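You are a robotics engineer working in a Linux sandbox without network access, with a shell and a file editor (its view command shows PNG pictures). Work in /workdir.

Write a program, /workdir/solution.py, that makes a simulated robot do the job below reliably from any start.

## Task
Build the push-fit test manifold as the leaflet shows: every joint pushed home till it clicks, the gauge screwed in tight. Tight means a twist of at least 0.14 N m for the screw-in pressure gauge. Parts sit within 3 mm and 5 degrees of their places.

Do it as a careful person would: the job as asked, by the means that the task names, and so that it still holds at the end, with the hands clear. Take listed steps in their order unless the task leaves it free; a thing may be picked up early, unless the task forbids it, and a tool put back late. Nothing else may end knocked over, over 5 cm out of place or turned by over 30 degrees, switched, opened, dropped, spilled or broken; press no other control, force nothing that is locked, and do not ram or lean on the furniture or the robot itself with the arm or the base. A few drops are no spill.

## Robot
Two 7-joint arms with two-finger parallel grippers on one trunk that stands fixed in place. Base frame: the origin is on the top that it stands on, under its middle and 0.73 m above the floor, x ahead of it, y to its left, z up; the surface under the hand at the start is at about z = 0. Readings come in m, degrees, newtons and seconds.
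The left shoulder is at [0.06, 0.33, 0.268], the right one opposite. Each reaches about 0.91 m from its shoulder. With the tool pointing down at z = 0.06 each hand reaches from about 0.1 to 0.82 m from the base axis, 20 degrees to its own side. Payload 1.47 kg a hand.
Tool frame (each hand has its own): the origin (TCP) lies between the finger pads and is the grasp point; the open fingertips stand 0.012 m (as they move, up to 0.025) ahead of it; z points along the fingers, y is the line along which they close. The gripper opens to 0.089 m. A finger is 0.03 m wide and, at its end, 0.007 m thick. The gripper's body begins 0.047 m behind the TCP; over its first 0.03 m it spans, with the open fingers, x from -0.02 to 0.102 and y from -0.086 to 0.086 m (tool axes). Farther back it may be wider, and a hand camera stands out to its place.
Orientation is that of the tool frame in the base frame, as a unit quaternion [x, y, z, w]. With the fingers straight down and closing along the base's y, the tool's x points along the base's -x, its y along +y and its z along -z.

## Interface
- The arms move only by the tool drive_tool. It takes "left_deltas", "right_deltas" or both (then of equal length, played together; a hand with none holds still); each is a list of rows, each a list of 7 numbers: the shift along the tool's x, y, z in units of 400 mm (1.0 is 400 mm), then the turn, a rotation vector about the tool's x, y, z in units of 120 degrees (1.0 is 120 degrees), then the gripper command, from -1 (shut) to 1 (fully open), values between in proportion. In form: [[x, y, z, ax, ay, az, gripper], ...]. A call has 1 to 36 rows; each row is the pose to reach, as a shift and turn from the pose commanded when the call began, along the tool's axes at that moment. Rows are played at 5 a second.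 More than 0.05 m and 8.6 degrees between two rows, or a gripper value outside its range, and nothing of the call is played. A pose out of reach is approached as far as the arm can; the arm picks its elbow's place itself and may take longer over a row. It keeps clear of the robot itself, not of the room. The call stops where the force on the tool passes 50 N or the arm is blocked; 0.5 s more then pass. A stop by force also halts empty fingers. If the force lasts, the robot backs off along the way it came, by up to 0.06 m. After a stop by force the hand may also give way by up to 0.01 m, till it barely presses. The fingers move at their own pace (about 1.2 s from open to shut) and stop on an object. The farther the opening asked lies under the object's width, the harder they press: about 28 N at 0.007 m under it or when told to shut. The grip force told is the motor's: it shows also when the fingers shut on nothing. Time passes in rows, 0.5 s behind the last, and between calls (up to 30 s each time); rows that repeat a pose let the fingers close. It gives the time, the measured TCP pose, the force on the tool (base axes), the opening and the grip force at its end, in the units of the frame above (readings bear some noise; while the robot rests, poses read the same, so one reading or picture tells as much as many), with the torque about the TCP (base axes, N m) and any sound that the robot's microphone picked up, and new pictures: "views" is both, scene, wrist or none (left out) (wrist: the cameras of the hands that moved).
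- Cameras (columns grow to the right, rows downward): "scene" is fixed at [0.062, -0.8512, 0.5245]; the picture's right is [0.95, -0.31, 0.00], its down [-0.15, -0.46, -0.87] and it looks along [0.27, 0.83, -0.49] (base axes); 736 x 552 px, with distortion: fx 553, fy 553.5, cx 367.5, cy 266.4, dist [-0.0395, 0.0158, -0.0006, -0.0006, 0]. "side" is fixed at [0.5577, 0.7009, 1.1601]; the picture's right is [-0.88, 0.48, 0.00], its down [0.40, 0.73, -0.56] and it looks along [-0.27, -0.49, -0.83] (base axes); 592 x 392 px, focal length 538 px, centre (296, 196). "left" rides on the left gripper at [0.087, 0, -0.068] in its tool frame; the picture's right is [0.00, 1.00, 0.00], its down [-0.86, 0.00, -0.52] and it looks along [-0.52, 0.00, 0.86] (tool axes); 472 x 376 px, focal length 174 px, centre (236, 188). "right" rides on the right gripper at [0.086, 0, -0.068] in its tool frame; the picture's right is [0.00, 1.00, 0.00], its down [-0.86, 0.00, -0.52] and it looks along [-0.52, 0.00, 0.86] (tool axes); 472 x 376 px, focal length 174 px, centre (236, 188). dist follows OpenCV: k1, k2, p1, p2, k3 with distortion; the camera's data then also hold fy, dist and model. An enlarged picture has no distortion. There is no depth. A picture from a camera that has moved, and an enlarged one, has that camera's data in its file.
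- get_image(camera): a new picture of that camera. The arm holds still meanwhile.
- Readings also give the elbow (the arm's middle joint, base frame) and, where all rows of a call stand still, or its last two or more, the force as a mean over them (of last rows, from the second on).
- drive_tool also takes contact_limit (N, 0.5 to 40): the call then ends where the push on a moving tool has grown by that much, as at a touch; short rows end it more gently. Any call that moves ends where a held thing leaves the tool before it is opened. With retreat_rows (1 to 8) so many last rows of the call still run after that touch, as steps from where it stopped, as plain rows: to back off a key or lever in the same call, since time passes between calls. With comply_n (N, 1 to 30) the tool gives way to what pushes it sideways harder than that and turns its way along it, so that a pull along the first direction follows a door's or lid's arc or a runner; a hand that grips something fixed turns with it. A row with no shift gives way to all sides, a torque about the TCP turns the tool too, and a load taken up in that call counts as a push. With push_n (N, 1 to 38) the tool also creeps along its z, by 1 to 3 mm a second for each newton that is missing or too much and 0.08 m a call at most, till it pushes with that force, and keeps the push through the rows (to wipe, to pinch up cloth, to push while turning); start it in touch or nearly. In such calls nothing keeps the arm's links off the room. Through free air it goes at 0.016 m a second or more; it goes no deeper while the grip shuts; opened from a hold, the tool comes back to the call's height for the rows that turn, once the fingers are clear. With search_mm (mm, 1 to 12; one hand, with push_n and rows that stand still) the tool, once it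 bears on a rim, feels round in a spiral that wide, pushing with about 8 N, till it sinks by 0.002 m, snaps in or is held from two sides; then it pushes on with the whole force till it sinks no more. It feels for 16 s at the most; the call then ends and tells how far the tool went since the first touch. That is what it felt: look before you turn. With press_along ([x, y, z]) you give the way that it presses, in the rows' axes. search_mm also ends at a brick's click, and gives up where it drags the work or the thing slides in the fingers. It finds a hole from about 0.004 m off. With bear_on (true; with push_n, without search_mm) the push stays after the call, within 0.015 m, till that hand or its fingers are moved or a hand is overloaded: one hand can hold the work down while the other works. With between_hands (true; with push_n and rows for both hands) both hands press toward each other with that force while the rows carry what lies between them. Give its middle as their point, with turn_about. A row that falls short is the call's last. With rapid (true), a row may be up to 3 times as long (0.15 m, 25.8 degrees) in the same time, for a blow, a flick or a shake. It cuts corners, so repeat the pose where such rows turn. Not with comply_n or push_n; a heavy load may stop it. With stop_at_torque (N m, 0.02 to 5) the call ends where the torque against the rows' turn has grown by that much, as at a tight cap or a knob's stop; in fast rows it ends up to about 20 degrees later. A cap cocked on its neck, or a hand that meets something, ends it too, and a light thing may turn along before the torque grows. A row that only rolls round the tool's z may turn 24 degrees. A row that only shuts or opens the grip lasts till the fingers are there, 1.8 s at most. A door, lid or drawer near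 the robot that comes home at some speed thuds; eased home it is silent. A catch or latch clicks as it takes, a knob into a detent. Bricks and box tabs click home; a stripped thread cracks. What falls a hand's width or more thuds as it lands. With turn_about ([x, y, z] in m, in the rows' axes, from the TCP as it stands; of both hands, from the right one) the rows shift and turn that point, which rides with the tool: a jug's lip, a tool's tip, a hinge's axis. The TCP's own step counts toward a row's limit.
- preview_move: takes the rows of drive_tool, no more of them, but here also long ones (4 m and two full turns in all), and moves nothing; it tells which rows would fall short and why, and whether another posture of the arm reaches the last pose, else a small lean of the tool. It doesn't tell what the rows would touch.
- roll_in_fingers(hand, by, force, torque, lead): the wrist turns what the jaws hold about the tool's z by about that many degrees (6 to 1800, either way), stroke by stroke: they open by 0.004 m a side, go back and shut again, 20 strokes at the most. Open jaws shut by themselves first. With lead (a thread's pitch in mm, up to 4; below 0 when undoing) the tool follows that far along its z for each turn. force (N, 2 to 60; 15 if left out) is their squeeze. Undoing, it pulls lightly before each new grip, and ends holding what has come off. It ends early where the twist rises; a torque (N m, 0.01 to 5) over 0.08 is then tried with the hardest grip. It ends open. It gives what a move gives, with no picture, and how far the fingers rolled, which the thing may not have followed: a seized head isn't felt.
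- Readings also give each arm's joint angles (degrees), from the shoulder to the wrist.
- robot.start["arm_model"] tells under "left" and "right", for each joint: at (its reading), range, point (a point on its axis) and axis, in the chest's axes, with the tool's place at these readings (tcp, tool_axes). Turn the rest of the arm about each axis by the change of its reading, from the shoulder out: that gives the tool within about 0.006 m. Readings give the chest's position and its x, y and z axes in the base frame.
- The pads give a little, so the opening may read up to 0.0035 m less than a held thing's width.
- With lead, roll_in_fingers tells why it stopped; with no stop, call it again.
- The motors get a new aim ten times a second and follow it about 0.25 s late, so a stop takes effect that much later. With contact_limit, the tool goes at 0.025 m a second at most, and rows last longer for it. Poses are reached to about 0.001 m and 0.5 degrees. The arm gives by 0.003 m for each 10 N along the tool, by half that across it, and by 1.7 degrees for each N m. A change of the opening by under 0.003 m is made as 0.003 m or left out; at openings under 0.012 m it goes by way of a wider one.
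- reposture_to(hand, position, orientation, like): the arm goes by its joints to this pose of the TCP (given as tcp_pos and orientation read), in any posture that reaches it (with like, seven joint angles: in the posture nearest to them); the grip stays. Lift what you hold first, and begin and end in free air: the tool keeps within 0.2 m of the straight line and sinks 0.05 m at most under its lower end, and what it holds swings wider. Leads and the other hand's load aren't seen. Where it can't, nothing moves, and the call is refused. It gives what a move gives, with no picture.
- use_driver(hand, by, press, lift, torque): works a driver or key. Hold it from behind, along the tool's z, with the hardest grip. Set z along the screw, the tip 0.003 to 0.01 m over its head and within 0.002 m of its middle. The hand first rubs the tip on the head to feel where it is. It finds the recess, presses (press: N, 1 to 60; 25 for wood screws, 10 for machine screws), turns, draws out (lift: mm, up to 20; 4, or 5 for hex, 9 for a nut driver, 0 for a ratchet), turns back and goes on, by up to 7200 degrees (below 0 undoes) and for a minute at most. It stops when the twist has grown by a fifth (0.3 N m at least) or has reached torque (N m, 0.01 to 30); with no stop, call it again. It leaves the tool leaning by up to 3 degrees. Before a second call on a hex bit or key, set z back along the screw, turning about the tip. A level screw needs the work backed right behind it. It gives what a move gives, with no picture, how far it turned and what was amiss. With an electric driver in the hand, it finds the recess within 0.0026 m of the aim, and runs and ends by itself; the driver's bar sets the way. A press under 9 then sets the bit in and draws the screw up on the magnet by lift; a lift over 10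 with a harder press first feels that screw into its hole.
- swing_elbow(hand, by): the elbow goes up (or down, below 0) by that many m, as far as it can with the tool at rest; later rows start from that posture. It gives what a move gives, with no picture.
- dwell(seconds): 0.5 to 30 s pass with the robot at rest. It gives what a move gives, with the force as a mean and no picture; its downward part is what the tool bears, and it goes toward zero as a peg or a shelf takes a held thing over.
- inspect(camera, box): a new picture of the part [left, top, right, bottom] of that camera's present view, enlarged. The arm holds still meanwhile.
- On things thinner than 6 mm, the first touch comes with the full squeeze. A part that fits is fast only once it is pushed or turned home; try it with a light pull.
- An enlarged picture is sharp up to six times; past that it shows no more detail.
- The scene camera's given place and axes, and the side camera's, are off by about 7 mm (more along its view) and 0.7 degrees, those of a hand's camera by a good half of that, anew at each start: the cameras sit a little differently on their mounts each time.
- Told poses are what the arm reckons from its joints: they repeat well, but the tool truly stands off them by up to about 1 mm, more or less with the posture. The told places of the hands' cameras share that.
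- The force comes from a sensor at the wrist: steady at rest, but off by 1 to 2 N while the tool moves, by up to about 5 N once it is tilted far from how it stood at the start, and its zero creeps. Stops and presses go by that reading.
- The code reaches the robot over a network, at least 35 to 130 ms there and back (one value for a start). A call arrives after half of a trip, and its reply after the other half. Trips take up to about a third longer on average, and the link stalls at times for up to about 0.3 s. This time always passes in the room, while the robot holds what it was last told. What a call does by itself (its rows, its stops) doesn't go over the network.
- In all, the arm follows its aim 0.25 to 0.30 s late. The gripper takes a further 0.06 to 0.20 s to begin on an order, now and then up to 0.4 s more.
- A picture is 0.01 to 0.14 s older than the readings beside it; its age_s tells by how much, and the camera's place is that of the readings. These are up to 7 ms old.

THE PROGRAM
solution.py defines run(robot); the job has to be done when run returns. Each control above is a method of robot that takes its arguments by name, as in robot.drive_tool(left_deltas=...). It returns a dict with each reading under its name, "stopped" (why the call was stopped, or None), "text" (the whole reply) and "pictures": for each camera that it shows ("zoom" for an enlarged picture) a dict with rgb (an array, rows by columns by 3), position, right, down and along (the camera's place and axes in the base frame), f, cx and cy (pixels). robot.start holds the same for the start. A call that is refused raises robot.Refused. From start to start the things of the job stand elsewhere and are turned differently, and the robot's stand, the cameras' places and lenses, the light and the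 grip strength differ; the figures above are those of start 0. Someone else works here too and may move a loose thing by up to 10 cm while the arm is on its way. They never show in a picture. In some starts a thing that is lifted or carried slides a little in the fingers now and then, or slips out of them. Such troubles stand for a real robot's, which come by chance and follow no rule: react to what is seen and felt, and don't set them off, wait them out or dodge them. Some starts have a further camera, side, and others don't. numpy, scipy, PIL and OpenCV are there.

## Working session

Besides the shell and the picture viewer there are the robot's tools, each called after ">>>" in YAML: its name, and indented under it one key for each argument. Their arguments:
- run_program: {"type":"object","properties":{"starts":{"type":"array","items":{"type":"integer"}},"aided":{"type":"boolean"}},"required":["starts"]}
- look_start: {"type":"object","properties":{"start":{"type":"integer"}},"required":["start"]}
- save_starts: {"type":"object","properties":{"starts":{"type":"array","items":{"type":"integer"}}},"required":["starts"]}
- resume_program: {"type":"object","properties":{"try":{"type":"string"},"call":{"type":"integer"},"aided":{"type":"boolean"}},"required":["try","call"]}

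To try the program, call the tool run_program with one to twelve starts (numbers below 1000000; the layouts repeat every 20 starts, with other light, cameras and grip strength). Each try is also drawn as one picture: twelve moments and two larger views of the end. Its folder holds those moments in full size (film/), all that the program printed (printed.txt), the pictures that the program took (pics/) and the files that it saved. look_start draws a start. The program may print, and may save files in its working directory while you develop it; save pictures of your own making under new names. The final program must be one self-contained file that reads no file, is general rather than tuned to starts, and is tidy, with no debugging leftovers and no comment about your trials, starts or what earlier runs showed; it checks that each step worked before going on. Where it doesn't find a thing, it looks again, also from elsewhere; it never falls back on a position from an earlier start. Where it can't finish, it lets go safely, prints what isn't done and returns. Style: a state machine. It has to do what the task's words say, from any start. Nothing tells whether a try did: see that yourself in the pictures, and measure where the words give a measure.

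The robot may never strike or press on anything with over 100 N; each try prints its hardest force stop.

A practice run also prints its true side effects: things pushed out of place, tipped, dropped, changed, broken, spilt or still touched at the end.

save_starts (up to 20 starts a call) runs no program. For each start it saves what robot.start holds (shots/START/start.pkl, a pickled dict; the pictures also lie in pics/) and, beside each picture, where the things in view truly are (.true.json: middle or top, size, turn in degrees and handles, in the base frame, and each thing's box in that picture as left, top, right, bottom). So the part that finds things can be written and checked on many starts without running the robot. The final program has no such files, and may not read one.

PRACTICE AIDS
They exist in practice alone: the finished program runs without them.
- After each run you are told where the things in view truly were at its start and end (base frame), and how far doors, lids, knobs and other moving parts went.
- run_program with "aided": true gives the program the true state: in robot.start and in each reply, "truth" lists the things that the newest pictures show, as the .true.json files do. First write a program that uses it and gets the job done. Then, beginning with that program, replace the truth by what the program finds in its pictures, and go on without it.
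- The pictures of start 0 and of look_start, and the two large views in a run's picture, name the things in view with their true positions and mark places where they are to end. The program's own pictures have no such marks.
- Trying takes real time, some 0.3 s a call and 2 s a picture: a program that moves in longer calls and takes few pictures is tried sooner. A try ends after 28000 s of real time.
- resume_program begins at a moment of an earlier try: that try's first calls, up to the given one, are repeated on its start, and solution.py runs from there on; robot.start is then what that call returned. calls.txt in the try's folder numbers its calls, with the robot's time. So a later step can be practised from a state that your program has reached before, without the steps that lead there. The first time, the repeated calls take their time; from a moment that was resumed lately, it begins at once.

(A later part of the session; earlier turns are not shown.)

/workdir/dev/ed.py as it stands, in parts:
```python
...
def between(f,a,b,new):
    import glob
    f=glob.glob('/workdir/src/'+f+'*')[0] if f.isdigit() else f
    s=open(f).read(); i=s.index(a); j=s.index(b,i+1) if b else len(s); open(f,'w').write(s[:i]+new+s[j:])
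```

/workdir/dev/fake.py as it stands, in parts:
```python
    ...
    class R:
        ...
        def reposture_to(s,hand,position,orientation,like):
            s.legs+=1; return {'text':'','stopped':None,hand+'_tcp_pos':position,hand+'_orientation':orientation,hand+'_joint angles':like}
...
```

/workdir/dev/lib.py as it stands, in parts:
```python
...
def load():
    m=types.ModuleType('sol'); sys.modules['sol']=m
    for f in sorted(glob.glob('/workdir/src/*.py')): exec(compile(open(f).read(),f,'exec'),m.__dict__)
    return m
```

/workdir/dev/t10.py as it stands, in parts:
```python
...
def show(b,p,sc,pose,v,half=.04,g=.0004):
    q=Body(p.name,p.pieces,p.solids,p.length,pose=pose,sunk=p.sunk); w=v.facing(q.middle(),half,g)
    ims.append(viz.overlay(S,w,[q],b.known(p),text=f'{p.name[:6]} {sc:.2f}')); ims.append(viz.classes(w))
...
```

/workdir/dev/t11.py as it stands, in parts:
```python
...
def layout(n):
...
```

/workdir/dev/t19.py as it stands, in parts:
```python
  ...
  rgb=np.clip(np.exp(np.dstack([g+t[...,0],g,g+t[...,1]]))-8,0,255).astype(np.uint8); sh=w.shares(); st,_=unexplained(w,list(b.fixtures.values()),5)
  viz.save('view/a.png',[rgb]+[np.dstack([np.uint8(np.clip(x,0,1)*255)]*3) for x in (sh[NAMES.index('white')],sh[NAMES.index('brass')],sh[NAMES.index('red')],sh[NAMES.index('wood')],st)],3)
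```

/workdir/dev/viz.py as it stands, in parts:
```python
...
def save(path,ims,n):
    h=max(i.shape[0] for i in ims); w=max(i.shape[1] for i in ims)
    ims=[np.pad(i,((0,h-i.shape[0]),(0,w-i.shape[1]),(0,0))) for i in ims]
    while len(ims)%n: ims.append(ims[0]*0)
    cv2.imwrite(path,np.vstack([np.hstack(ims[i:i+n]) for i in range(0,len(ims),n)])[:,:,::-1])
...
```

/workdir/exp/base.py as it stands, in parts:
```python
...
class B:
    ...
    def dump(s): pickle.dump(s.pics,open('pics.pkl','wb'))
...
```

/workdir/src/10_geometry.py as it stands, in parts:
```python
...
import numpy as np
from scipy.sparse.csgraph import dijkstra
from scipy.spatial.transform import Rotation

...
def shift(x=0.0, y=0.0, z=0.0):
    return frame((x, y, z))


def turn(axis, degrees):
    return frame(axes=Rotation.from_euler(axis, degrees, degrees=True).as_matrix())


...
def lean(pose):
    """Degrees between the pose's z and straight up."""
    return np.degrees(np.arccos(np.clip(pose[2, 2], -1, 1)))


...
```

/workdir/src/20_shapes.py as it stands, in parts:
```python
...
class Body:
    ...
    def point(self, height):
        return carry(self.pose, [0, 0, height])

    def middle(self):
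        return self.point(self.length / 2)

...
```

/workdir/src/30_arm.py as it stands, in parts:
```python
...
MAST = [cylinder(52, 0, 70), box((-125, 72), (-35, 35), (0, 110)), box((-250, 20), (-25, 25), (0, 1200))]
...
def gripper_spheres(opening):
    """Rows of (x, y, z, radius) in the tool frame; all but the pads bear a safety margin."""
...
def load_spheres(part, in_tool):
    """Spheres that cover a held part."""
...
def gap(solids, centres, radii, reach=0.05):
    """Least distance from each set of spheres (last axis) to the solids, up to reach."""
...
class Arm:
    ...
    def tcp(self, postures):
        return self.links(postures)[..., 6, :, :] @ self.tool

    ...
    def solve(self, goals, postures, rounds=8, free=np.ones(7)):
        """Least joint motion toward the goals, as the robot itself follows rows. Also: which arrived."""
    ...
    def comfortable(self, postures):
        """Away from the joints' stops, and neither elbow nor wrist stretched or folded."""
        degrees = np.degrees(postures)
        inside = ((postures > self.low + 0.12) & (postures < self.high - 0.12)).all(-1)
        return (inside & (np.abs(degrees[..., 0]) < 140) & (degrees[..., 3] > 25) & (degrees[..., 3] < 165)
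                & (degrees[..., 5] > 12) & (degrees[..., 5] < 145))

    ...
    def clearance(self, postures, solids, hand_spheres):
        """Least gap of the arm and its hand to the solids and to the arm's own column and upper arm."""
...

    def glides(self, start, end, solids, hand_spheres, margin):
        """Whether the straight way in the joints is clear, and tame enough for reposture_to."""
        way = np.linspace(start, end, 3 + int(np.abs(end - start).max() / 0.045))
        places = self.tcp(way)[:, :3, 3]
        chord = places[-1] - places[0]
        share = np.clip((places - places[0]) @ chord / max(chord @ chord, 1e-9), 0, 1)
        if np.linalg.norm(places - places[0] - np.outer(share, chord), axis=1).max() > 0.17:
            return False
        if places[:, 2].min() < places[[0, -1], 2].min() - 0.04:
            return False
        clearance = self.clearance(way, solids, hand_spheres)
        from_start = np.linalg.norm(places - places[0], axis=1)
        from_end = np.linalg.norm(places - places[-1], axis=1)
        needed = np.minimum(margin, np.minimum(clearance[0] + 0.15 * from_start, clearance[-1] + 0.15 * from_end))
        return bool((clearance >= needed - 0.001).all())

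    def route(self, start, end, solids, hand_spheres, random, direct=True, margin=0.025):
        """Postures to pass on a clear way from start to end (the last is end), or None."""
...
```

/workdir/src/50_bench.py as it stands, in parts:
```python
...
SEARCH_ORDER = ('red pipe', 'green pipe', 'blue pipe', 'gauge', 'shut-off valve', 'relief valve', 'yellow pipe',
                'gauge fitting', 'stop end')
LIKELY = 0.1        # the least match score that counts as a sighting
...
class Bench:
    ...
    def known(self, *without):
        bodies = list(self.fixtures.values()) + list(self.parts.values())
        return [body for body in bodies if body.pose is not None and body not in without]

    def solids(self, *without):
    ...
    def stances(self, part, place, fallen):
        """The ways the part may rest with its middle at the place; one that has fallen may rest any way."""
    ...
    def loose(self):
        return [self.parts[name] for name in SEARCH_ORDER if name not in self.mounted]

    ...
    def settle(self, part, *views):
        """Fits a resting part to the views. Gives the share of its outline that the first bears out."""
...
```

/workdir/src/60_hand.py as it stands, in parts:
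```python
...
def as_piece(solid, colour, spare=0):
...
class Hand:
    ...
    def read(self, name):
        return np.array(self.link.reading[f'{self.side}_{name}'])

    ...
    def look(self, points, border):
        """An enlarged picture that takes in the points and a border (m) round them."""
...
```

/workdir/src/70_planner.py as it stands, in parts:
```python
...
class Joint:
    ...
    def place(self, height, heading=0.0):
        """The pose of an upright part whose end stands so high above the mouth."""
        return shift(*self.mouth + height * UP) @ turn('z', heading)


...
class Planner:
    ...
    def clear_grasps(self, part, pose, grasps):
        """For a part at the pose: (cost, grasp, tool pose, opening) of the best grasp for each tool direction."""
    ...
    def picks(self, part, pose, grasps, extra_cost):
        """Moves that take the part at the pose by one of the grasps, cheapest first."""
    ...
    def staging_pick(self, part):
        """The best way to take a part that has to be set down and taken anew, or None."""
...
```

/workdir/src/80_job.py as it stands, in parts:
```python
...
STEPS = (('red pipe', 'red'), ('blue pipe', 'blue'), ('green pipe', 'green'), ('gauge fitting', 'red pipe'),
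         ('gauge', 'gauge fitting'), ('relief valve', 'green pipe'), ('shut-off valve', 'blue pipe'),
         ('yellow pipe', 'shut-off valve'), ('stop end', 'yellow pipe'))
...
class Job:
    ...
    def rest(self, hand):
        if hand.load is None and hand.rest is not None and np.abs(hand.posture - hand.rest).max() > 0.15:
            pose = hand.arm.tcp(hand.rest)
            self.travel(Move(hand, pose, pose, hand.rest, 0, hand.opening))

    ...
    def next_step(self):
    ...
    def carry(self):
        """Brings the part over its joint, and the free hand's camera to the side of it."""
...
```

```bash
cd /workdir && cat dev/t11.py dev/fake.py; grep -n -i "no \|fail\|None\|!!" /tmp/t11_b.txt | head -30; head -12 /tmp/t11_b.txt
```

```text
from fake import *
store=pickle.load(open('dev/layouts.pkl','rb'))
def layout(n):
    job,T,M=setup(n); b=job.bench; rnd=np.random.default_rng(n)
    for k,p in b.parts.items():
        c=np.array(T[TN[k]]['centre']); p.pose=store[n%20].get(k)
        if p.pose is None or np.linalg.norm((p.middle()-c)[:2])>.012:
            st=b.stances(p,c,False); p.pose=st[rnd.integers(len(st))] if k[-4:]!='pipe' or k=='yellow pipe' else shift(c[0],c[1],.005)
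        if k!='shut-off valve': p.pose=shift(*c-p.middle())@p.pose
        if k=='yellow pipe' and c[2]<.009: p.pose=shift(*c)@turn('z',bearing(p.pose[:3,2]))@turn('y',90)@shift(z=-.03)
    return job,T,M
def teleport(job,h,pose,w):
    q,_=h.arm.solve(pose[None],h.posture[None],8); job.link.robot.reposture_to; r=job.link.reading
    r[h.side+'_tcp_pos']=pose[:3,3]; r[h.side+'_orientation']=Rotation.from_matrix(pose[:3,:3]).as_quat(); r[h.side+'_joint angles']=np.degrees(q[0]); r[h.side+'_width']=w; h.aim=pose; h.opening=w; h.update()
def pick(job,p,j,out):
    pl=job.planner
    for _ in range(8):
        mv=pl.direct_pick(p,p.pose,j); st=mv is None; mv=mv or pl.staging_pick(p)
        if mv is None: raise NoWay('NONE')
        try: job.take_first([mv]); break
        except NoWay: out.append('x')
    else: raise NoWay('NOROUTE')
    h=mv.hand; out.append(f'{"STAGE " if st else ""}{h.side[0]}{mv.grasp.pitch} {mv.cost:.1f}')
    h.load,h.in_tool,h.span=p,inverse(mv.goal)@p.pose,mv.grasp.width
    if p.name=='yellow pipe' and mv.grasp.pitch is not None and (h.in_tool@mv.grasp.pose)[2,2]*0+(mv.grasp.pose@h.in_tool)[2,2]<0: h.in_tool=h.in_tool@shift(z=p.length)@turn('x',180); out.append('FLIP')
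    teleport(job,h,mv.above,h.span)
    return h,st
if __name__=='__main__':
  for n in map(int,sys.argv[1:]):
    job,T,M=layout(n); b=job.bench; pl=job.planner; outs=[]; t0=time.time()
    for name,host in STEPS:
        job.next_step(); p,j=job.part,job.joint; out=[name[:3]]
        try:
            for _ in range(3):
                h,st=pick(job,p,j,out)
                if not st: break
                mv=job.take_first(pl.useful_stagings(h,j)); p.pose=mv.goal@h.in_tool; h.let_go(mv.opening)
            mv=job.take_first(pl.mountings(h,p,inverse(h.in_tool),h.span,j)); hd=bearing(p.pose[:3,0])
            try: job.take_first(pl.side_views(h,job.host,j))
            except NoWay: out.append('NOWATCH')
            job.hand=h; job.leave_in_joint(); teleport(job,h,mv.goal@shift(z=-.05),mv.opening)
            if pl.barred: out.append(f'b{len(pl.barred)}')
            if name=='shut-off valve':
                e=job.lever_error(); out.append('err%.0f'%e)
                for k in range(4):
                    if abs(e)<1: break
                    for share in (1,.5,.25):
                        ms=pl.turning_picks(p,share*e)
                        if ms: break
                    job.take_first(ms); out.append(f't{share}'); p.pose=p.pose@turn('z',share*e); e=job.lever_error()
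            if name!='gauge': job.take_first(pl.pressings(p))
        except NoWay as e: out.append('FAIL '+str(e)); [h.let_go() for h in job.hands]
        p.pose=j.place(-j.depth,180.); b.mounted.append(name); outs.append(' '.join(out))
    print(n,' | '.join(outs),round(time.time()-t0),flush=True)
"""kinematic stand-in robot for planner checks"""
import sys,pickle,time,json,glob; sys.path.insert(0,'/workdir/dev')
from t_v2 import *
def setup(n,rnd=None):
    class R:
        Refused=KeyError; start=pickle.load(open(f'/workdir/shots/{n%20}/start.pkl','rb'))
        def reposture_to(s,hand,position,orientation,like):
            s.legs+=1; return {'text':'','stopped':None,hand+'_tcp_pos':position,hand+'_orientation':orientation,hand+'_joint angles':like}
        def drive_tool(s,**kw): 
            side='left' if 'left_deltas' in kw else 'right'
            return {'text':'','stopped':None,side+'_width':(kw[side+'_deltas'][-1][6]+1)/2*.0888}
        legs=0
    job=Job(R()); T=truth(n); b=job.bench
    M=np.array(T['red-taped copper pipe']['centre'][:2])-[.08,.335]
    for hand in sorted(job.hands,key=lambda h:abs(h.pose[1,3])): job.travel(job.planner.perch(hand,.29,(.29,)))
    b.fixtures['manifold'].pose=shift(*M); b.fixtures['board'].pose=shift(*M+[.045,-.325]); b.fixtures['rack'].pose=shift(*M+[.04,.305])
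    l=T['leaflet']; b.fixtures['leaflet'].pose=shift(*l['centre'][:2])@turn('z',l['yaw']+90)@shift(-.097)
    b.extent=np.array([M+[-.335,-.655],M+[.44,.655]]); b.surveyed=True
    for hand in job.hands: hand.rest=job.planner.perch(hand,.22,(.52,.48,.44,.4)).posture
    return job,T,M
if __name__=='__main__':
    for n in range(20):
        t=time.time(); job,T,M=setup(n); out=[job.link.robot.legs]
        for hand in job.hands:
            o=np.sign(hand.arm.shoulder[1])
            for yaw in (10,100,190):
                mv=job.planner.viewpoints(hand,np.r_[M,.046],.27,o*(yaw+np.array([0,-15,15,-30,30]))); l=job.link.robot.legs
                m=job.take_first(mv); out.append((round(float(m.cost),2),job.link.robot.legs-l))
        print(n,out,round(time.time()-t,1))
1:0 red r15 1.3 | blu r-15 0.9 | gre r15 1.0 | gau l-75 1.1 | gau l0 0.4 | rel r-45 1.4 | shu r-45 1.7 err-60 t1 | yel l-75 1.3 | sto x FAIL NONE 20
2:1 red l0 1.0 | blu r0 0.6 | gre r-15 1.0 | gau l-90 1.2 | gau r0 0.9 | rel l90 2.0 FAIL no way to get a hand there | shu x x STAGE r-120 1.1 r-45 2.2 b2 err-60 t1 | yel l-45 1.3 | sto l0 0.5 57
4:3 red r15 1.2 | blu r0 0.5 | gre r15 1.2 | gau l-45 2.5 | gau l0 0.4 | rel x x FAIL NONE | shu STAGE r-120 1.1 r-45 1.8 err-60 t1 | yel l60 2.0 | sto r-15 1.0 42
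7:6 red r15 1.2 | blu r0 0.5 | gre r15 1.2 | gau r-75 2.0 | gau l0 0.4 | rel l-45 1.0 | shu r-45 2.0 err-45 t1 | yel x x FAIL NONE | sto FAIL NONE 41
11:10 red l0 1.1 | blu l-15 1.1 b2 | gre r30 1.3 | gau r-45 0.8 | gau l0 0.7 | rel l-45 0.8 | shu r-60 2.1 FAIL no way to get a hand there | yel l60 2.1 | sto l0 0.7 34
12:11 red r15 1.2 | blu r0 0.5 | gre r-15 1.2 b1 | gau l-60 0.8 | gau l0 0.4 | rel x FAIL NONE | shu l-75 2.6 err-105 t1 | yel l-45 1.5 | sto x x x x x FAIL NONE 41
14:13 red l0 1.0 | blu l15 1.0 | gre r15 1.0 | gau STAGE rNone 1.4 r-45 0.7 | gau STAGE l-30 0.4 l0 0.5 | rel r-60 1.0 | shu r-45 2.3 err-60 t1 | yel r-45 0.9 FLIP | sto l0 0.6 48
16:15 red l0 1.1 | blu l15 1.1 | gre r30 1.3 | gau STAGE l-120 1.1 l-45 0.6 | gau r0 0.6 | rel l75 2.2 FAIL no way to get a hand there | shu r-60 2.1 err90 t1 | yel l-75 1.1 FLIP | sto l-30 1.5 45
20:19 red l0 1.0 | blu l-15 1.0 | gre r-15 1.0 | gau r-45 0.7 | gau r0 0.7 | rel r75 1.3 | shu r-45 2.4 err-45 t1 | yel STAGE lNone 1.1 l-75 0.9 FLIP | sto l0 0.6 34
0 red r15 1.3 | blu r-15 0.9 | gre r15 1.0 | gau l-75 1.1 | gau l0 0.4 | rel r-45 1.4 | shu r-45 1.7 err-60 t1 | yel l-75 1.3 | sto x FAIL NONE 20
1 red l0 1.0 | blu r0 0.6 | gre r-15 1.0 | gau l-90 1.2 | gau r0 0.9 | rel l90 2.0 FAIL no way to get a hand there | shu x x STAGE r-120 1.1 r-45 2.2 b2 err-60 t1 | yel l-45 1.3 | sto l0 0.5 57
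2 red r15 1.2 | blu r0 0.5 | gre r-15 1.0 | gau l-90 1.1 | gau r0 1.2 | rel r-45 1.1 | shu r-45 1.6 err-60 t1 | yel r-60 1.4 | sto l-30 1.5 b1 51
3 red r15 1.2 | blu r0 0.5 | gre r15 1.2 | gau l-45 2.5 | gau l0 0.4 | rel x x FAIL NONE | shu STAGE r-120 1.1 r-45 1.8 err-60 t1 | yel l60 2.0 | sto r-15 1.0 42
4 red r15 1.2 | blu r0 0.5 | gre r15 1.2 | gau l-60 1.3 | gau l0 0.4 | rel r-90 1.4 | shu r-45 1.9 err-75 t1 | yel l-45 1.6 | sto x x l0 1.3 b2 46
5 red l0 1.0 | blu r0 0.6 | gre r-15 1.0 | gau r-75 2.1 | gau r0 0.6 | rel l-45 0.7 | shu r-60 2.0 err-45 t1 | yel STAGE r-105 0.3 FLIP r-60 1.2 FLIP | sto r-15 0.9 59
6 red r15 1.2 | blu r0 0.5 | gre r15 1.2 | gau r-75 2.0 | gau l0 0.4 | rel l-45 1.0 | shu r-45 2.0 err-45 t1 | yel x x FAIL NONE | sto FAIL NONE 41
7 red r0 0.9 | blu r0 0.5 | gre r-15 1.1 | gau r-75 1.1 | gau r0 0.6 | rel r-45 0.8 | shu l60 2.2 err-105 t1 | yel r-45 1.1 | sto l-30 1.6 39
8 red r15 1.3 | blu r-15 0.9 | gre r15 1.0 | gau r75 1.3 | gau l0 0.4 | rel l-45 1.3 | shu l-90 3.1 b2 err-120 t1 | yel l-75 1.5 | sto r0 0.7 39
9 red l0 1.0 | blu r0 0.7 | gre r-15 1.0 | gau l-60 2.3 b1 | gau STAGE l-30 0.6 l0 0.5 | rel l-60 1.0 | shu l-45 2.0 err-60 t1 | yel l-45 1.1 | sto l0 0.7 45
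10 red l0 1.1 | blu l-15 1.1 b2 | gre r30 1.3 | gau r-45 0.8 | gau l0 0.7 | rel l-45 0.8 | shu r-60 2.1 FAIL no way to get a hand there | yel l60 2.1 | sto l0 0.7 34
11 red r15 1.2 | blu r0 0.5 | gre r-15 1.2 b1 | gau l-60 0.8 | gau l0 0.4 | rel x FAIL NONE | shu l-75 2.6 err-105 t1 | yel l-45 1.5 | sto x x x x x FAIL NONE 41
```

```bash
cd /workdir && cat > dev/t32.py <<'EOF'
from t11 import *
def top(job,text,scale=520):
    W,H=int(1.1*scale),int(.75*scale); im=np.full((H,W,3),60,np.uint8)
    def px(p): return np.c_[W/2-p[...,1]*scale,H-(p[...,0]+.08)*scale]
    b=job.bench; col=dict(white=(230,230,230),wood=(190,150,90),copper=(220,120,60),red=(255,0,0),blue=(40,80,255),green=(0,200,0),yellow=(255,255,0),brass=(160,150,40))
    pcs=[(body.pose,p) for body in b.known() for p in body.pieces]+[(np.eye(4),as_piece(s,'grey')) for s in MAST+[s for h in job.hands for s in h.arm.column]]
    for pose,p in sorted(pcs,key=lambda e:carry(e[0],e[1].corners)[:,2].max()):
        cv2.fillConvexPoly(im,cv2.convexHull(px(carry(pose,p.corners)).astype(np.int32)),col.get(p.colour,(120,120,120)))
    for p in b.parts.values():
        if p.name[:3] in('rel','shu','yel','sto') or p.name=='gauge fitting':
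            a=px(np.array([p.point(0),p.point(p.length)])).astype(int); cv2.putText(im,p.name[:3],tuple(a[0]+(4,-4)),0,.4,(0,255,255),1); cv2.circle(im,tuple(a[0]),2,(255,0,255),-1)
    cv2.putText(im,text,(3,14),0,.5,(255,255,0),1); return im
if __name__=='__main__':
    viz.save('view/a.png',[top(layout(int(n))[0],n) for n in sys.argv[1:]],3)
EOF
python dev/t32.py 0 1 3 6 10 11 15 12 13
```

```text
(no output)
```

View /workdir/view/a.png

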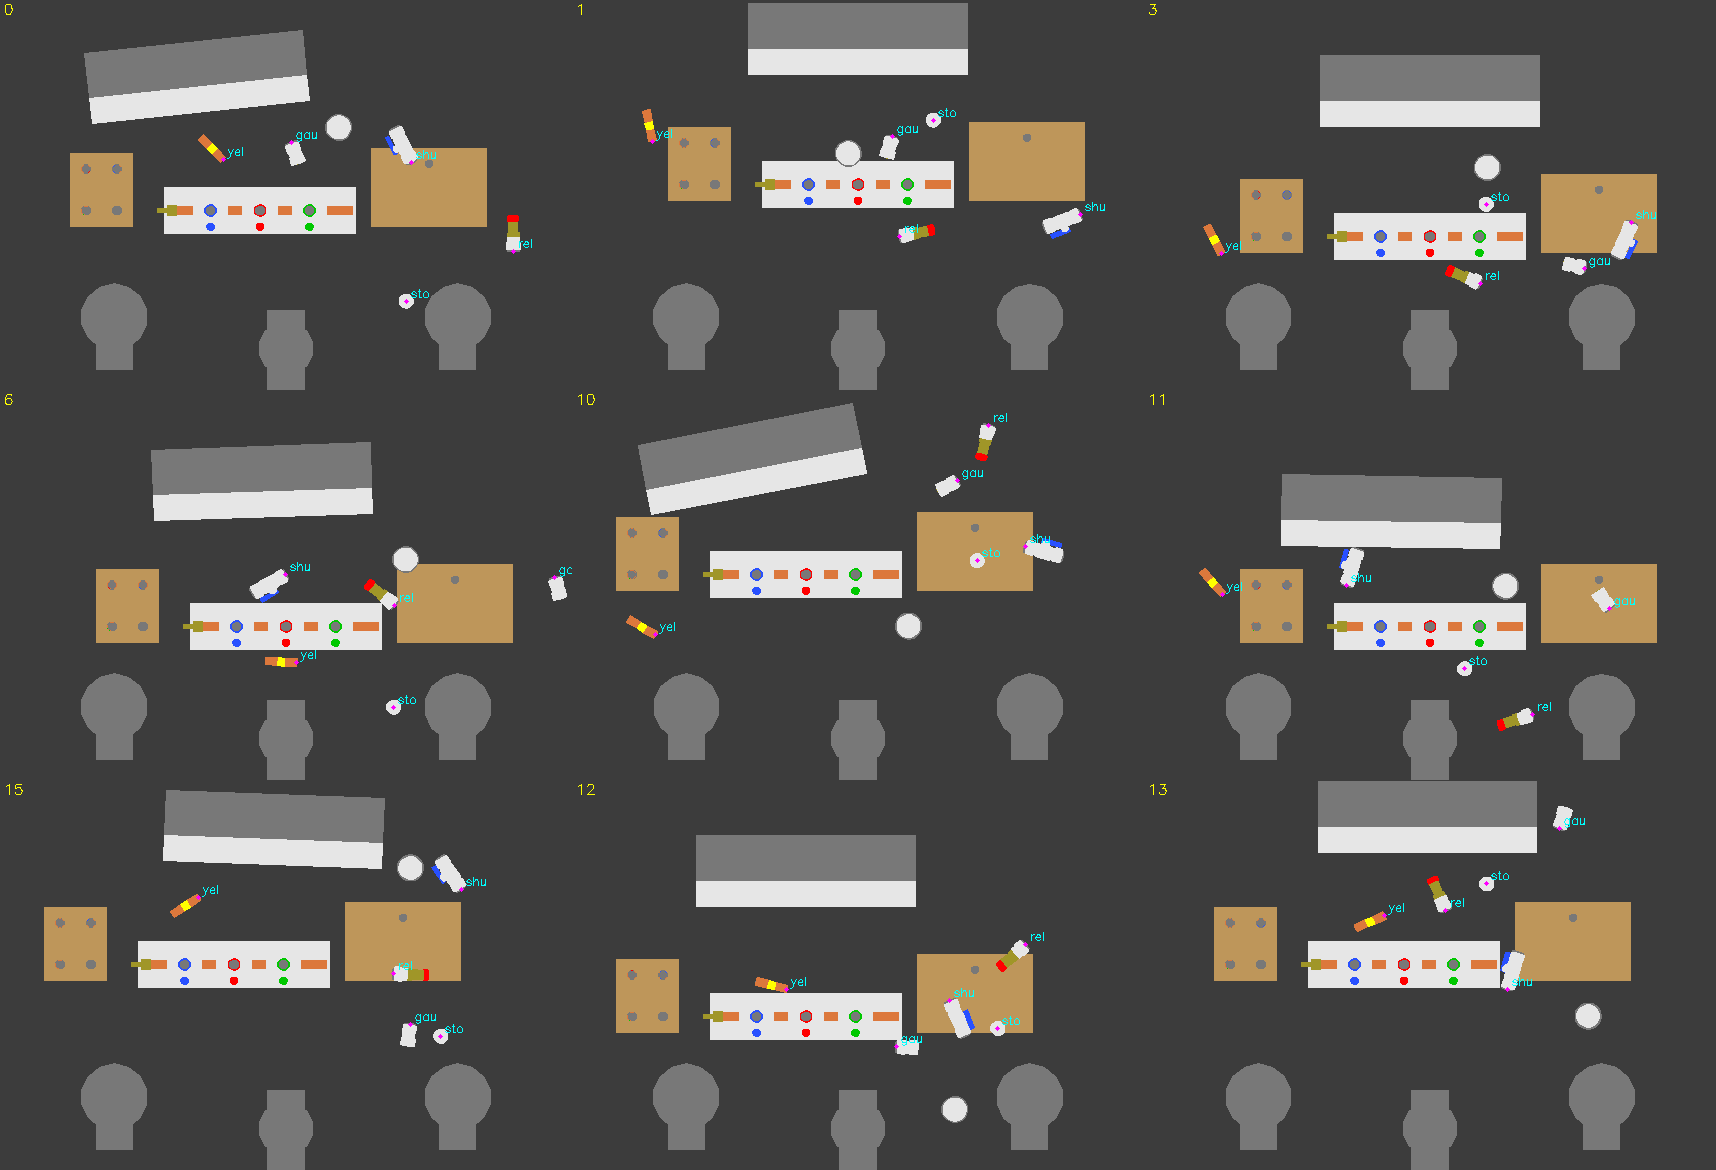

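```bash
cd /workdir && for d in runs/025_*; do echo $d; grep -B30 '^!!' $d/log.txt | grep '^!!' | uniq -c | head -8; done; cat > dev/t33.py <<'EOF'
# map of pickability at a part's turn
from t11 import *
n=int(sys.argv[1]); name=sys.argv[2]; early=len(sys.argv)>3
job,T,M=layout(n); b=job.bench; pl=job.planner
for h in job.hands: job.rest(h)
for nm,host in STEPS:
    job.next_step(); p,j=job.part,job.joint
    if nm==name: break
    p.pose=j.place(-j.depth,180.); b.mounted.append(nm)
for q in b.loose(): q.pose=None
if early:
    for nm in b.mounted: b.parts[nm].pose=None
rnd=np.random.default_rng(0); print('M',M); t0=time.time()
ys=np.arange(.36,-.37,-.06)
print('      '+' '.join('%4d'%round(y*100) for y in ys))
for x in np.arange(M[0]+.17,.03,-.05):
    row=[]
    for y in ys:
        st=b.stances(p,np.array([x,y,0]),False); p.pose=st[rnd.integers(len(st))]
        sp=load_spheres(p,p.pose)
        if gap([s for s in b.solids(p)[1:] if s is not b.fixtures['board'].solids[0]]+[s for h in job.hands for s in h.arm.column],sp[:,:3]+[0,0,.006],sp[:,3])<0 : row.append('   #'); continue
        mv=pl.staging_pick(p); r='   X'
        if mv is not None:
            r='   r'
            for mv in pl.picks(p,p.pose,pl.grasps[name],lambda _,t:1+t[2,2])[:6]:
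                h=mv.hand
                if h.arm.route(h.rest,mv.posture,b.solids()+h.other.solids(h.other.rest),gripper_spheres(mv.opening),job.random) is not None: r='   .'; break
        row.append(r)
    print('%5d '%round(x*100)+' '.join(row),flush=True)
print(time.time()-t0)
EOF
(python dev/t33.py 6 "yellow pipe" > /tmp/m1.txt &  python dev/t33.py 6 "stop end" > /tmp/m2.txt; wait); cat /tmp/m1.txt /tmp/m2.txt
```

```text
runs/025_start61
      1 !! setback the lift was stopped
      1 !! setback no way to get a hand there
runs/025_start62
      1 !! setback the lift was stopped
      2 !! setback the right hand was stopped short: stopped in row 10 (right hand): the force on the tool changed by as much as was asked; the commanded pose now lies on the row's line, as far along as the tool got
      1 !! setback the red pipe is not in its joint
      1 !! setback the lift was stopped
     13 !! setback the yellow pipe did not click
runs/025_start64
runs/025_start67
      1 !! setback the right hand was stopped short: stopped in row 10 (right hand): the force on the tool changed by as much as was asked; the commanded pose now lies on the row's line, as far along as the tool got
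      1 !! setback the yellow pipe is no longer where it was
      1 !! setback the left hand was stopped short: stopped in row 10 (left hand): the force on the tool changed by as much as was asked; the commanded pose now lies on the row's line, as far along as the tool got
     11 !! setback no way to get a hand there
runs/025_start69
      1 !! setback the relief valve has moved
      1 !! setback the relief valve is no longer where it was
      1 !! setback the shut-off valve does not go in
      1 !! setback the shut-off valve is not in its joint
     11 !! setback the shut-off valve is no longer where it was
runs/025_start72
      4 !! setback the red pipe has moved
      1 !! setback the right hand was stopped short: stopped in row 10 (right hand): the force on the tool changed by as much as was asked; the commanded pose now lies on the row's line, as far along as the tool got
     13 !! setback no way to take the yellow pipe
M [0.215 0.   ]
        36   30   24   18   12    6    0   -6  -12  -18  -24  -30  -36
   38    .    .    .    .    .    .    .    .    .    .    .    .    .
   34    .    #    #    .    .    .    .    .    .    .    #    X    .
   29    X    .    #    .    #    #    #    #    #    .    #    .    #
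   24    .    .    #    #    #    #    #    #    #    #    .    .    .
   19    .    .    #    #    #    #    #    #    #    .    .    X    .
   14    #    #    X    .    .    .    .    r    r    r    .    #    #
    9    #    #    #    .    .    #    #    .    r    X    X    #    #
    4    #    #    X    .    .    X    #    #    X    r    X    #    #
73.1142418384552
M [0.215 0.   ]
        36   30   24   18   12    6    0   -6  -12  -18  -24  -30  -36
   38    .    .    .    .    .    .    .    .    .    .    .    .    .
   34    #    #    #    .    .    .    .    .    .    .    #    #    #
   29    #    #    #    .    .    .    .    .    .    .    #    #    #
   24    #    #    #    #    #    #    #    #    #    #    #    #    #
   19    #    #    #    #    #    #    #    #    #    #    #    #    #
   14    X    X    .    .    r    r    .    r    r    .    X    X    X
    9    #    #    X    .    .    .    #    .    .    .    X    #    #
    4    #    #    X    .    .    .    #    X    .    r    X    #    #
103.18397307395935
```

```bash
cd /workdir && cp -r src /tmp/src_025 && python - <<'EOF'
import sys; sys.path.insert(0,'dev'); from ed import *
between('30','    def glides(','',
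'''    def route(self, start, end, solids, hand_spheres, random, direct=True):
        """Postures to pass on a clear way from start to end (the last is end), or None."""
        for margin, rounds in ((0.025, 150), (0.012, 500)):
            way = Wayfinder(self, np.array([start, end]), solids, hand_spheres, margin).find(random, rounds, direct)
            if way is not None:
                return way
        return None


class Wayfinder:
    """Joins two postures by legs that are straight in the joints, growing a tree of them from either end.
    The legs keep the margin; near an end they keep what room there is at that end."""

    def __init__(self, arm, ends, solids, hand_spheres, margin):
        self.arm, self.ends, self.solids, self.hand_spheres, self.margin = arm, ends, solids, hand_spheres, margin
        self.places, self.room = arm.tcp(ends)[:, :3, 3], arm.clearance(ends, solids, hand_spheres)

    def is_clear(self, postures):
        away = np.linalg.norm(self.arm.tcp(postures)[:, None, :3, 3] - self.places, axis=-1)
        needed = np.minimum(self.margin, (self.room + 0.12 * away).min(1)) - 0.001
        return self.arm.clearance(postures, self.solids, self.hand_spheres) >= needed

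    def glides(self, start, end):
        """Whether the leg is clear, and tame enough for reposture_to."""
        way = np.linspace(start, end, 3 + int(np.abs(end - start).max() / 0.04))
        places = self.arm.tcp(way)[:, :3, 3]
        chord = places[-1] - places[0]
        share = np.clip((places - places[0]) @ chord / max(chord @ chord, 1e-9), 0, 1)
        return bool(np.linalg.norm(places - places[0] - np.outer(share, chord), axis=1).max() < 0.17
                    and places[:, 2].min() > places[[0, -1], 2].min() - 0.04 and self.is_clear(way).all())

    def sprouts(self, root, aim, random):
        """Clear postures near the root, those with room and on the way to the aim first."""
        pose = self.arm.tcp(root)
        drawn = [shift(z=up) @ pose @ shift(z=-back) for up, back in random.random((3, 2)) ** 2 * 0.16]
        postures = np.vstack([self.arm.solve(np.array(drawn), np.tile(root, (3, 1)), 4)[0],
                              root + random.random((16, 1)) ** 2 * (aim - root)
                              + random.normal(0, random.choice((0.08, 0.2, 0.45)), (16, 7))])
        postures = postures[self.arm.comfortable(postures)]
        room = self.arm.clearance(postures, self.solids, self.hand_spheres) if len(postures) else np.zeros(0)
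        return postures[np.argsort(np.linalg.norm(postures - aim, axis=1) * random.random() - 40 * room)]

    def find(self, random, rounds, direct):
        if direct and self.glides(*self.ends):
            return [self.ends[1]]
        trees = [[[end]] for end in self.ends]      # each entry is a way from the tree's end
        for count in range(rounds):
            tree, other = trees[count % 2], trees[1 - count % 2]
            branch = tree[int(len(tree) * random.random() ** 0.6)]
            for posture in self.sprouts(branch[-1], other[random.integers(len(other))][-1], random)[:3]:
                if self.glides(branch[-1], posture):
                    tree.append(branch + [posture])
                    nearest = min(other, key=lambda way: np.linalg.norm(way[-1] - posture))
                    if self.glides(posture, nearest[-1]):
                        way = tree[-1] + nearest[::-1]
                        return self.shortened(way[::-1] if count % 2 else way, direct)
                    break
        return None

    def shortened(self, way, direct):
        legs, here = [], 0
        while here < len(way) - 1:
            last = len(way) - 1 - (here == 0 and not direct)
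            here = next((there for there in range(last, here + 1, -1) if self.glides(way[here], way[there])), here + 1)
            legs.append(way[here])
        return legs
''')
sub('10','from scipy.sparse.csgraph import dijkstra\n','')
EOF
cat > dev/t34.py <<'EOF'
from t11 import *
r0=Arm.route
def rr(s,*a):
    t=time.time(); w=r0(s,*a); dt=time.time()-t
    if w is None or dt>.4: print('   route',None if w is None else len(w),round(dt,1),end=';')
    return w
Arm.route=rr
exec(open('dev/t11.py').read().split("if __name__=='__main__':")[1].replace('\n  ','\n'))
EOF
(python dev/t34.py 0 1 3 10 > /tmp/m1.txt &  python dev/t34.py 6 11 15 > /tmp/m2.txt; wait); cat /tmp/m1.txt /tmp/m2.txt
```

```text
   route 5 0.8;   route 3 0.5;0 red r15 1.3 | blu r-15 0.9 | gre r15 1.0 | gau l-75 1.1 | gau l0 0.4 | rel r-45 1.4 | shu r-45 1.7 err-60 t1 | yel l-75 1.3 | sto l-30 2.5 42
   route 4 9.2;   route None 24.9;   route None 25.1;   route None 24.3;   route None 21.1;   route None 21.5;   route None 26.2;   route None 23.0;   route None 21.4;   route None 20.4;   route None 19.9;   route None 20.1;   route None 18.1;   route None 20.3;   route None 20.2;   route None 20.4;   route None 20.0;   route 4 5.3;1 red l0 1.0 | blu r0 0.6 | gre r-15 1.0 | gau l-90 1.2 | gau r0 0.9 | rel l90 2.0 FAIL no way to get a hand there | shu x x x x x x x STAGE r135 1.6 r-45 2.0 b7 err-60 t1 | yel l-45 1.3 | sto l0 0.5 423
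   route 3 0.4;   route 3 5.1;   route 4 5.5;   route 4 2.0;   route 4 2.8;3 red r15 1.2 | blu r0 0.5 | gre r15 1.2 | gau l-45 2.5 | gau l0 0.4 | rel STAGE l-90 0.7 l-45 0.8 | shu STAGE r-120 1.1 r-45 1.8 err-60 t1 | yel l60 2.0 | sto r-15 1.0 63
   route 3 0.5;   route 4 0.7;   route 2 0.5;10 red l0 1.1 | blu l-15 1.1 | gre r30 1.3 | gau r-45 0.8 | gau l0 0.7 | rel l-45 0.8 | shu r-60 2.1 err90 t1 | yel l60 2.1 | sto l0 0.7 27
   route 4 0.6;   route 5 3.8;6 red r15 1.2 | blu r0 0.5 | gre r15 1.2 | gau r-75 2.0 | gau l0 0.4 | rel l-45 1.0 | shu r-45 2.0 err-45 t1 | yel l75 2.6 FLIP | sto FAIL NONE 41
   route 3 1.4;   route 5 3.2;   route 3 4.0;   route 5 1.0;   route 3 1.0;   route 5 0.6;   route 3 5.5;   route 3 5.2;11 red r15 1.2 | blu r0 0.5 | gre r-15 1.2 | gau l-60 0.8 | gau l0 0.4 | rel STAGE lNone 1.9 l-45 1.1 | shu l-75 2.6 err-105 t1 | yel l-45 1.5 | sto l0 1.1 70
   route 3 0.4;   route 2 10.2;   route None 21.2;   route None 20.9;   route None 24.0;   route 4 1.6;   route 3 4.4;   route 2 1.2;   route 4 1.0;   route 3 2.0;15 red l0 1.1 | blu l15 1.1 | gre r30 1.3 | gau STAGE l-120 1.1 l-45 0.6 | gau r0 0.6 | rel l75 2.2 | shu r-60 2.0 err90 t1 | yel l-75 1.1 FLIP | sto l-30 1.5 135
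```

```bash
cd /workdir && cat > dev/t35.py <<'EOF'
from t11 import *
r0=Arm.route
def rr(s,start,end,solids,sph,rnd,direct=True):
    t=time.time(); w=Wayfinder(s,np.array([start,end]),solids,sph,.025).find(rnd,40,direct)
    if w is None:
        e=np.array([start,end]); print('hard',np.degrees(e).round(),s.tcp(e)[:,:3,3].round(3),s.tcp(e)[:,:3,2].round(2),s.clearance(e,solids,sph).round(3),s.comfortable(e))
        pickle.dump((s,start,end,solids,sph),open(f'/tmp/hard{sys.argv[1]}_{len(H)}.pkl','wb')); H.append(1)
        if len(H)>1: sys.exit()
        return [end]
    return w
Arm.route=rr; H=[]
exec(open('dev/t11.py').read().split("if __name__=='__main__':")[1].replace('\n  ','\n'))
EOF
(python dev/t35.py 1; python dev/t35.py 3) > /tmp/m1.txt &  (python dev/t35.py 15; python dev/t35.py 11) > /tmp/m2.txt; wait; cat /tmp/m1.txt /tmp/m2.txt
```

```text
hard [[ 69.   4.   0. 130.  -0.  48.  -9.]
 [ 47.  50.  53. 113. -98. 129. 150.]] [[ 0.216 -0.084  0.126]
 [ 0.302 -0.099  0.169]] [[-0.01  0.03 -1.  ]
 [ 0.96  0.28  0.  ]] [0.03  0.002] [ True  True]
hard [[ 55.  57.  51. 106. -96. 133. 154.]
 [ 59.   3.  -0. 104.   0.  73.  59.]] [[ 0.254 -0.112  0.134]
 [ 0.315 -0.095  0.284]] [[ 0.96  0.28  0.  ]
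 [ 0.   -0.   -1.  ]] [0.02 0.05] [ True  True]
hard [[ 65. -22.   0. 130.  -0.  72.  65.]
 [ 81.  -1.  -0. 136.   1.  43. -33.]] [[ 0.215 -0.     0.278]
 [ 0.127 -0.091  0.126]] [[-0.    0.   -1.  ]
 [-0.01 -0.03 -1.  ]] [0.02  0.014] [ True  True]
hard [[ 81.  -1.  -0. 136.   1.  43. -33.]
 [-20.  17.   0. 112.  -0.  51.  41.]] [[ 0.127 -0.091  0.126]
 [ 0.556  0.506  0.127]] [[-0.01 -0.03 -1.  ]
 [-0.01  0.   -1.  ]] [0.014 0.025] [ True  True]
hard [[  70.   53.    0.   53.   -7.   93.  -21.]
 [  82.   -9.   -0.  162. -104.   66.  152.]] [[ 0.296 -0.232  0.133]
 [ 0.299  0.009  0.169]] [[ 0.01  0.34 -0.94]
 [ 0.93 -0.25 -0.26]] [0.046 0.003] [ True  True]
hard [[ 88.  -6.   6. 164. -95.  71. 157.]
 [-43. -30.   0. 109.  -7. 112. 150.]] [[0.253 0.022 0.147]
 [0.22  0.52  0.43 ]] [[ 0.93 -0.25 -0.26]
 [-0.23 -0.06 -0.97]] [0.002 0.05 ] [ True  True]
hard [[113. -19.  50. 153. -43.  89. 141.]
 [ 70.  -4.   0. 120.   0.  64. 100.]] [[-0.049  0.097  0.216]
 [ 0.215 -0.095  0.236]] [[ 0.77 -0.56 -0.3 ]
 [ 0.   -0.   -1.  ]] [0.02 0.05] [ True  True]
hard [[ 65. -22.   0. 129.   0.  73. -40.]
 [ 15.  23.  73. 130. -14.  37. 114.]] [[ 0.215  0.     0.284]
 [ 0.053 -0.154  0.122]] [[-0.    0.   -1.  ]
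 [-0.23 -0.13 -0.96]] [0.03  0.007] [ True  True]
```

```bash
cd /workdir && cat > dev/t36.py <<'EOF'
from t11 import *
for n,name in ((6,'stop end'),(0,'stop end'),(11,'relief valve'),(3,'relief valve'),(6,'yellow pipe')):
    job,T,M=layout(n); b=job.bench; pl=job.planner; p=b.parts[name]; R,L=job.hands
    print(n,name,p.middle().round(3),'rest',np.degrees(R.rest).round(),np.degrees(L.rest).round(),'shoulder',R.arm.shoulder.round(3),R.arm.axes[:2].round(2).tolist())
    print('  clear grasps',len(pl.clear_grasps(p,p.pose,pl.grasps[name])))
    r0=R.rest.copy()
    for q1 in (None,-30,0,30,60,90,120):
        if q1 is not None: R.rest=r0.copy(); R.rest[0]=np.radians(q1)
        ms=pl.picks(p,p.pose,pl.grasps[name],lambda _,t:1+t[2,2])
        print('  q1',q1,R.arm.tcp(R.rest)[:3,3].round(2),[(h.side[0],len([m for m in ms if m.hand is h]),round(min([m.cost for m in ms if m.hand is h],default=9),1)) for h in job.hands])
EOF
python dev/t36.py
```

```text
6 stop end [ 0.06  -0.207  0.016] rest [-43. -29.  -0. 109.  -7. 112. 150.] [-43. -29.   0. 109.  -7. 112. 150.] shoulder [ 0.06  -0.33   0.268] [[0.0, 0.0, 1.0], [-0.74, 0.67, 0.0]]
  clear grasps 39
  q1 None [ 0.22 -0.52  0.43] [('r', 0, 9), ('l', 5, np.float64(0.9))]
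  q1 -30 [ 0.26 -0.48  0.43] [('r', 0, 9), ('l', 1, np.float64(1.0))]
  q1 0 [ 0.31 -0.36  0.43] [('r', 0, 9), ('l', 0, 9)]
  q1 30 [ 0.29 -0.23  0.43] [('r', 0, 9), ('l', 7, np.float64(0.7))]
  q1 60 [ 0.21 -0.13  0.43] [('r', 0, 9), ('l', 6, np.float64(0.7))]
  q1 90 [ 0.09 -0.08  0.43] [('r', 0, 9), ('l', 5, np.float64(0.9))]
  q1 120 [-0.04 -0.1   0.43] [('r', 0, 9), ('l', 15, np.float64(0.5))]
0 stop end [ 0.091 -0.231  0.016] rest [-43. -29.  -0. 109.  -7. 112. 150.] [-43. -29.  -0. 109.  -7. 112. 150.] shoulder [ 0.06  -0.33   0.268] [[0.0, 0.0, 1.0], [-0.6, 0.8, 0.0]]
  clear grasps 21
  q1 None [ 0.22 -0.52  0.43] [('r', 0, 9), ('l', 2, np.float64(1.4))]
  q1 -30 [ 0.26 -0.48  0.43] [('r', 0, 9), ('l', 0, 9)]
  q1 0 [ 0.31 -0.36  0.43] [('r', 0, 9), ('l', 7, np.float64(1.0))]
  q1 30 [ 0.29 -0.23  0.43] [('r', 0, 9), ('l', 17, np.float64(0.7))]
  q1 60 [ 0.21 -0.13  0.43] [('r', 0, 9), ('l', 11, np.float64(0.7))]
  q1 90 [ 0.09 -0.08  0.43] [('r', 0, 9), ('l', 8, np.float64(1.0))]
  q1 120 [-0.04 -0.1   0.43] [('r', 0, 9), ('l', 20, np.float64(0.7))]
11 relief valve [ 0.035 -0.164  0.012] rest [-43. -29.  -0. 109.  -7. 112. 150.] [-43. -29.  -0. 109.  -7. 112. 150.] shoulder [ 0.06  -0.33   0.268] [[0.0, 0.0, 1.0], [-0.66, 0.75, 0.0]]
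  clear grasps 16
  q1 None [ 0.22 -0.52  0.43] [('r', 0, 9), ('l', 4, np.float64(1.5))]
  q1 -30 [ 0.26 -0.48  0.43] [('r', 0, 9), ('l', 4, np.float64(1.5))]
  q1 0 [ 0.31 -0.36  0.43] [('r', 0, 9), ('l', 3, np.float64(1.5))]
  q1 30 [ 0.29 -0.23  0.43] [('r', 0, 9), ('l', 4, np.float64(1.5))]
  q1 60 [ 0.21 -0.13  0.43] [('r', 0, 9), ('l', 3, np.float64(1.7))]
  q1 90 [ 0.09 -0.08  0.43] [('r', 0, 9), ('l', 1, np.float64(2.2))]
  q1 120 [-0.04 -0.1   0.43] [('r', 0, 9), ('l', 6, np.float64(0.7))]
3 relief valve [ 0.138 -0.065  0.012] rest [-43. -29.   0. 109.  -7. 112. 150.] [-43. -29.   0. 109.  -7. 112. 150.] shoulder [ 0.06  -0.33   0.268] [[0.0, 0.0, 1.0], [-1.0, 0.1, 0.0]]
  clear grasps 20
  q1 None [ 0.22 -0.52  0.43] [('r', 4, np.float64(1.3)), ('l', 8, np.float64(0.7))]
  q1 -30 [ 0.26 -0.48  0.43] [('r', 4, np.float64(1.3)), ('l', 8, np.float64(0.8))]
  q1 0 [ 0.31 -0.36  0.43] [('r', 4, np.float64(1.3)), ('l', 12, np.float64(0.8))]
  q1 30 [ 0.29 -0.23  0.43] [('r', 4, np.float64(1.3)), ('l', 15, np.float64(0.6))]
  q1 60 [ 0.21 -0.13  0.43] [('r', 4, np.float64(1.3)), ('l', 5, np.float64(1.7))]
  q1 90 [ 0.09 -0.08  0.43] [('r', 4, np.float64(1.3)), ('l', 3, np.float64(1.7))]
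  q1 120 [-0.04 -0.1   0.43] [('r', 4, np.float64(1.3)), ('l', 15, np.float64(0.6))]
6 yellow pipe [0.147 0.009 0.008] rest [-43. -29.  -0. 109.  -7. 112. 150.] [-43. -29.   0. 109.  -7. 112. 150.] shoulder [ 0.06  -0.33   0.268] [[0.0, 0.0, 1.0], [-0.74, 0.67, 0.0]]
  clear grasps 14
  q1 None [ 0.22 -0.52  0.43] [('r', 28, np.float64(1.5)), ('l', 22, np.float64(1.2))]
  q1 -30 [ 0.26 -0.48  0.43] [('r', 28, np.float64(1.5)), ('l', 22, np.float64(1.2))]
  q1 0 [ 0.31 -0.36  0.43] [('r', 28, np.float64(1.5)), ('l', 26, np.float64(1.2))]
  q1 30 [ 0.29 -0.23  0.43] [('r', 28, np.float64(1.5)), ('l', 26, np.float64(1.2))]
  q1 60 [ 0.21 -0.13  0.43] [('r', 28, np.float64(1.5)), ('l', 14, np.float64(1.5))]
  q1 90 [ 0.09 -0.08  0.43] [('r', 28, np.float64(1.5)), ('l', 3, np.float64(1.5))]
  q1 120 [-0.04 -0.1   0.43] [('r', 28, np.float64(1.5)), ('l', 26, np.float64(1.2))]
```

```bash
cd /workdir && cat > dev/t37.py <<'EOF'
from off import *
ims=[]
for e in pickle.load(open('eps.pkl','rb')):
    if e['part']!='shut-off valve': continue
    job,rep=at(e['run'],e['grip'],'grip'); E=rep.E; n=e['grip']; p=job.part
    k0=max(j for j in range(n+1) if E[j][0]=='inspect'); goto(job,rep,k0-1); v0=job.hand.look(p.middle(),.03); goto(job,rep,n+1); v1=job.hand.look(p.middle(),.03)
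    p0=p.pose; out=[]
    for r in range(-40,41,20):
        p.pose=p0@turn('z',r); s=job.bench.settle(p,v0,v1); out.append((round(s,2),round(np.degrees(np.arcsin(p.pose[2,0]))),p.pose))
    print(e['run'],p0[:3,3].round(3),round(lean(p0)),[o[:2] for o in out]); p.pose=max(out,key=lambda o:o[0])[2]; ims+=[ov(v1,[p],job.bench.known())]
show(ims,3)
EOF
cd dev; python t37.py
```

```text
025_start61 [0.509 0.304 0.015] 92 [(0.76, -59), (0.8, -21), (0.8, -21), (0.8, -21), (0.75, 37)]
025_start62 [ 0.382 -0.01   0.014] 92 [(0.69, -59), (0.73, -20), (0.73, -20), (0.73, -20), (0.73, 5)]
025_start64 [0.275 0.138 0.013] 91 [(0.8, -68), (0.78, -21), (0.78, -21), (0.78, -21), (0.76, 6)]
025_start67 [ 0.175 -0.272  0.011] 84 [(0.62, -62), (0.65, -18), (0.65, -18), (0.65, -18), (0.59, 13)]
025_start69 [ 0.503 -0.167  0.014] 91 [(0.76, -21), (0.75, -21), (0.76, 5), (0.72, 38), (0.73, 38)]
025_start72 [ 0.244 -0.177  0.015] 90 [(0.62, -8), (0.64, 19), (0.64, 19), (0.6, 43), (0.58, 61)]
```

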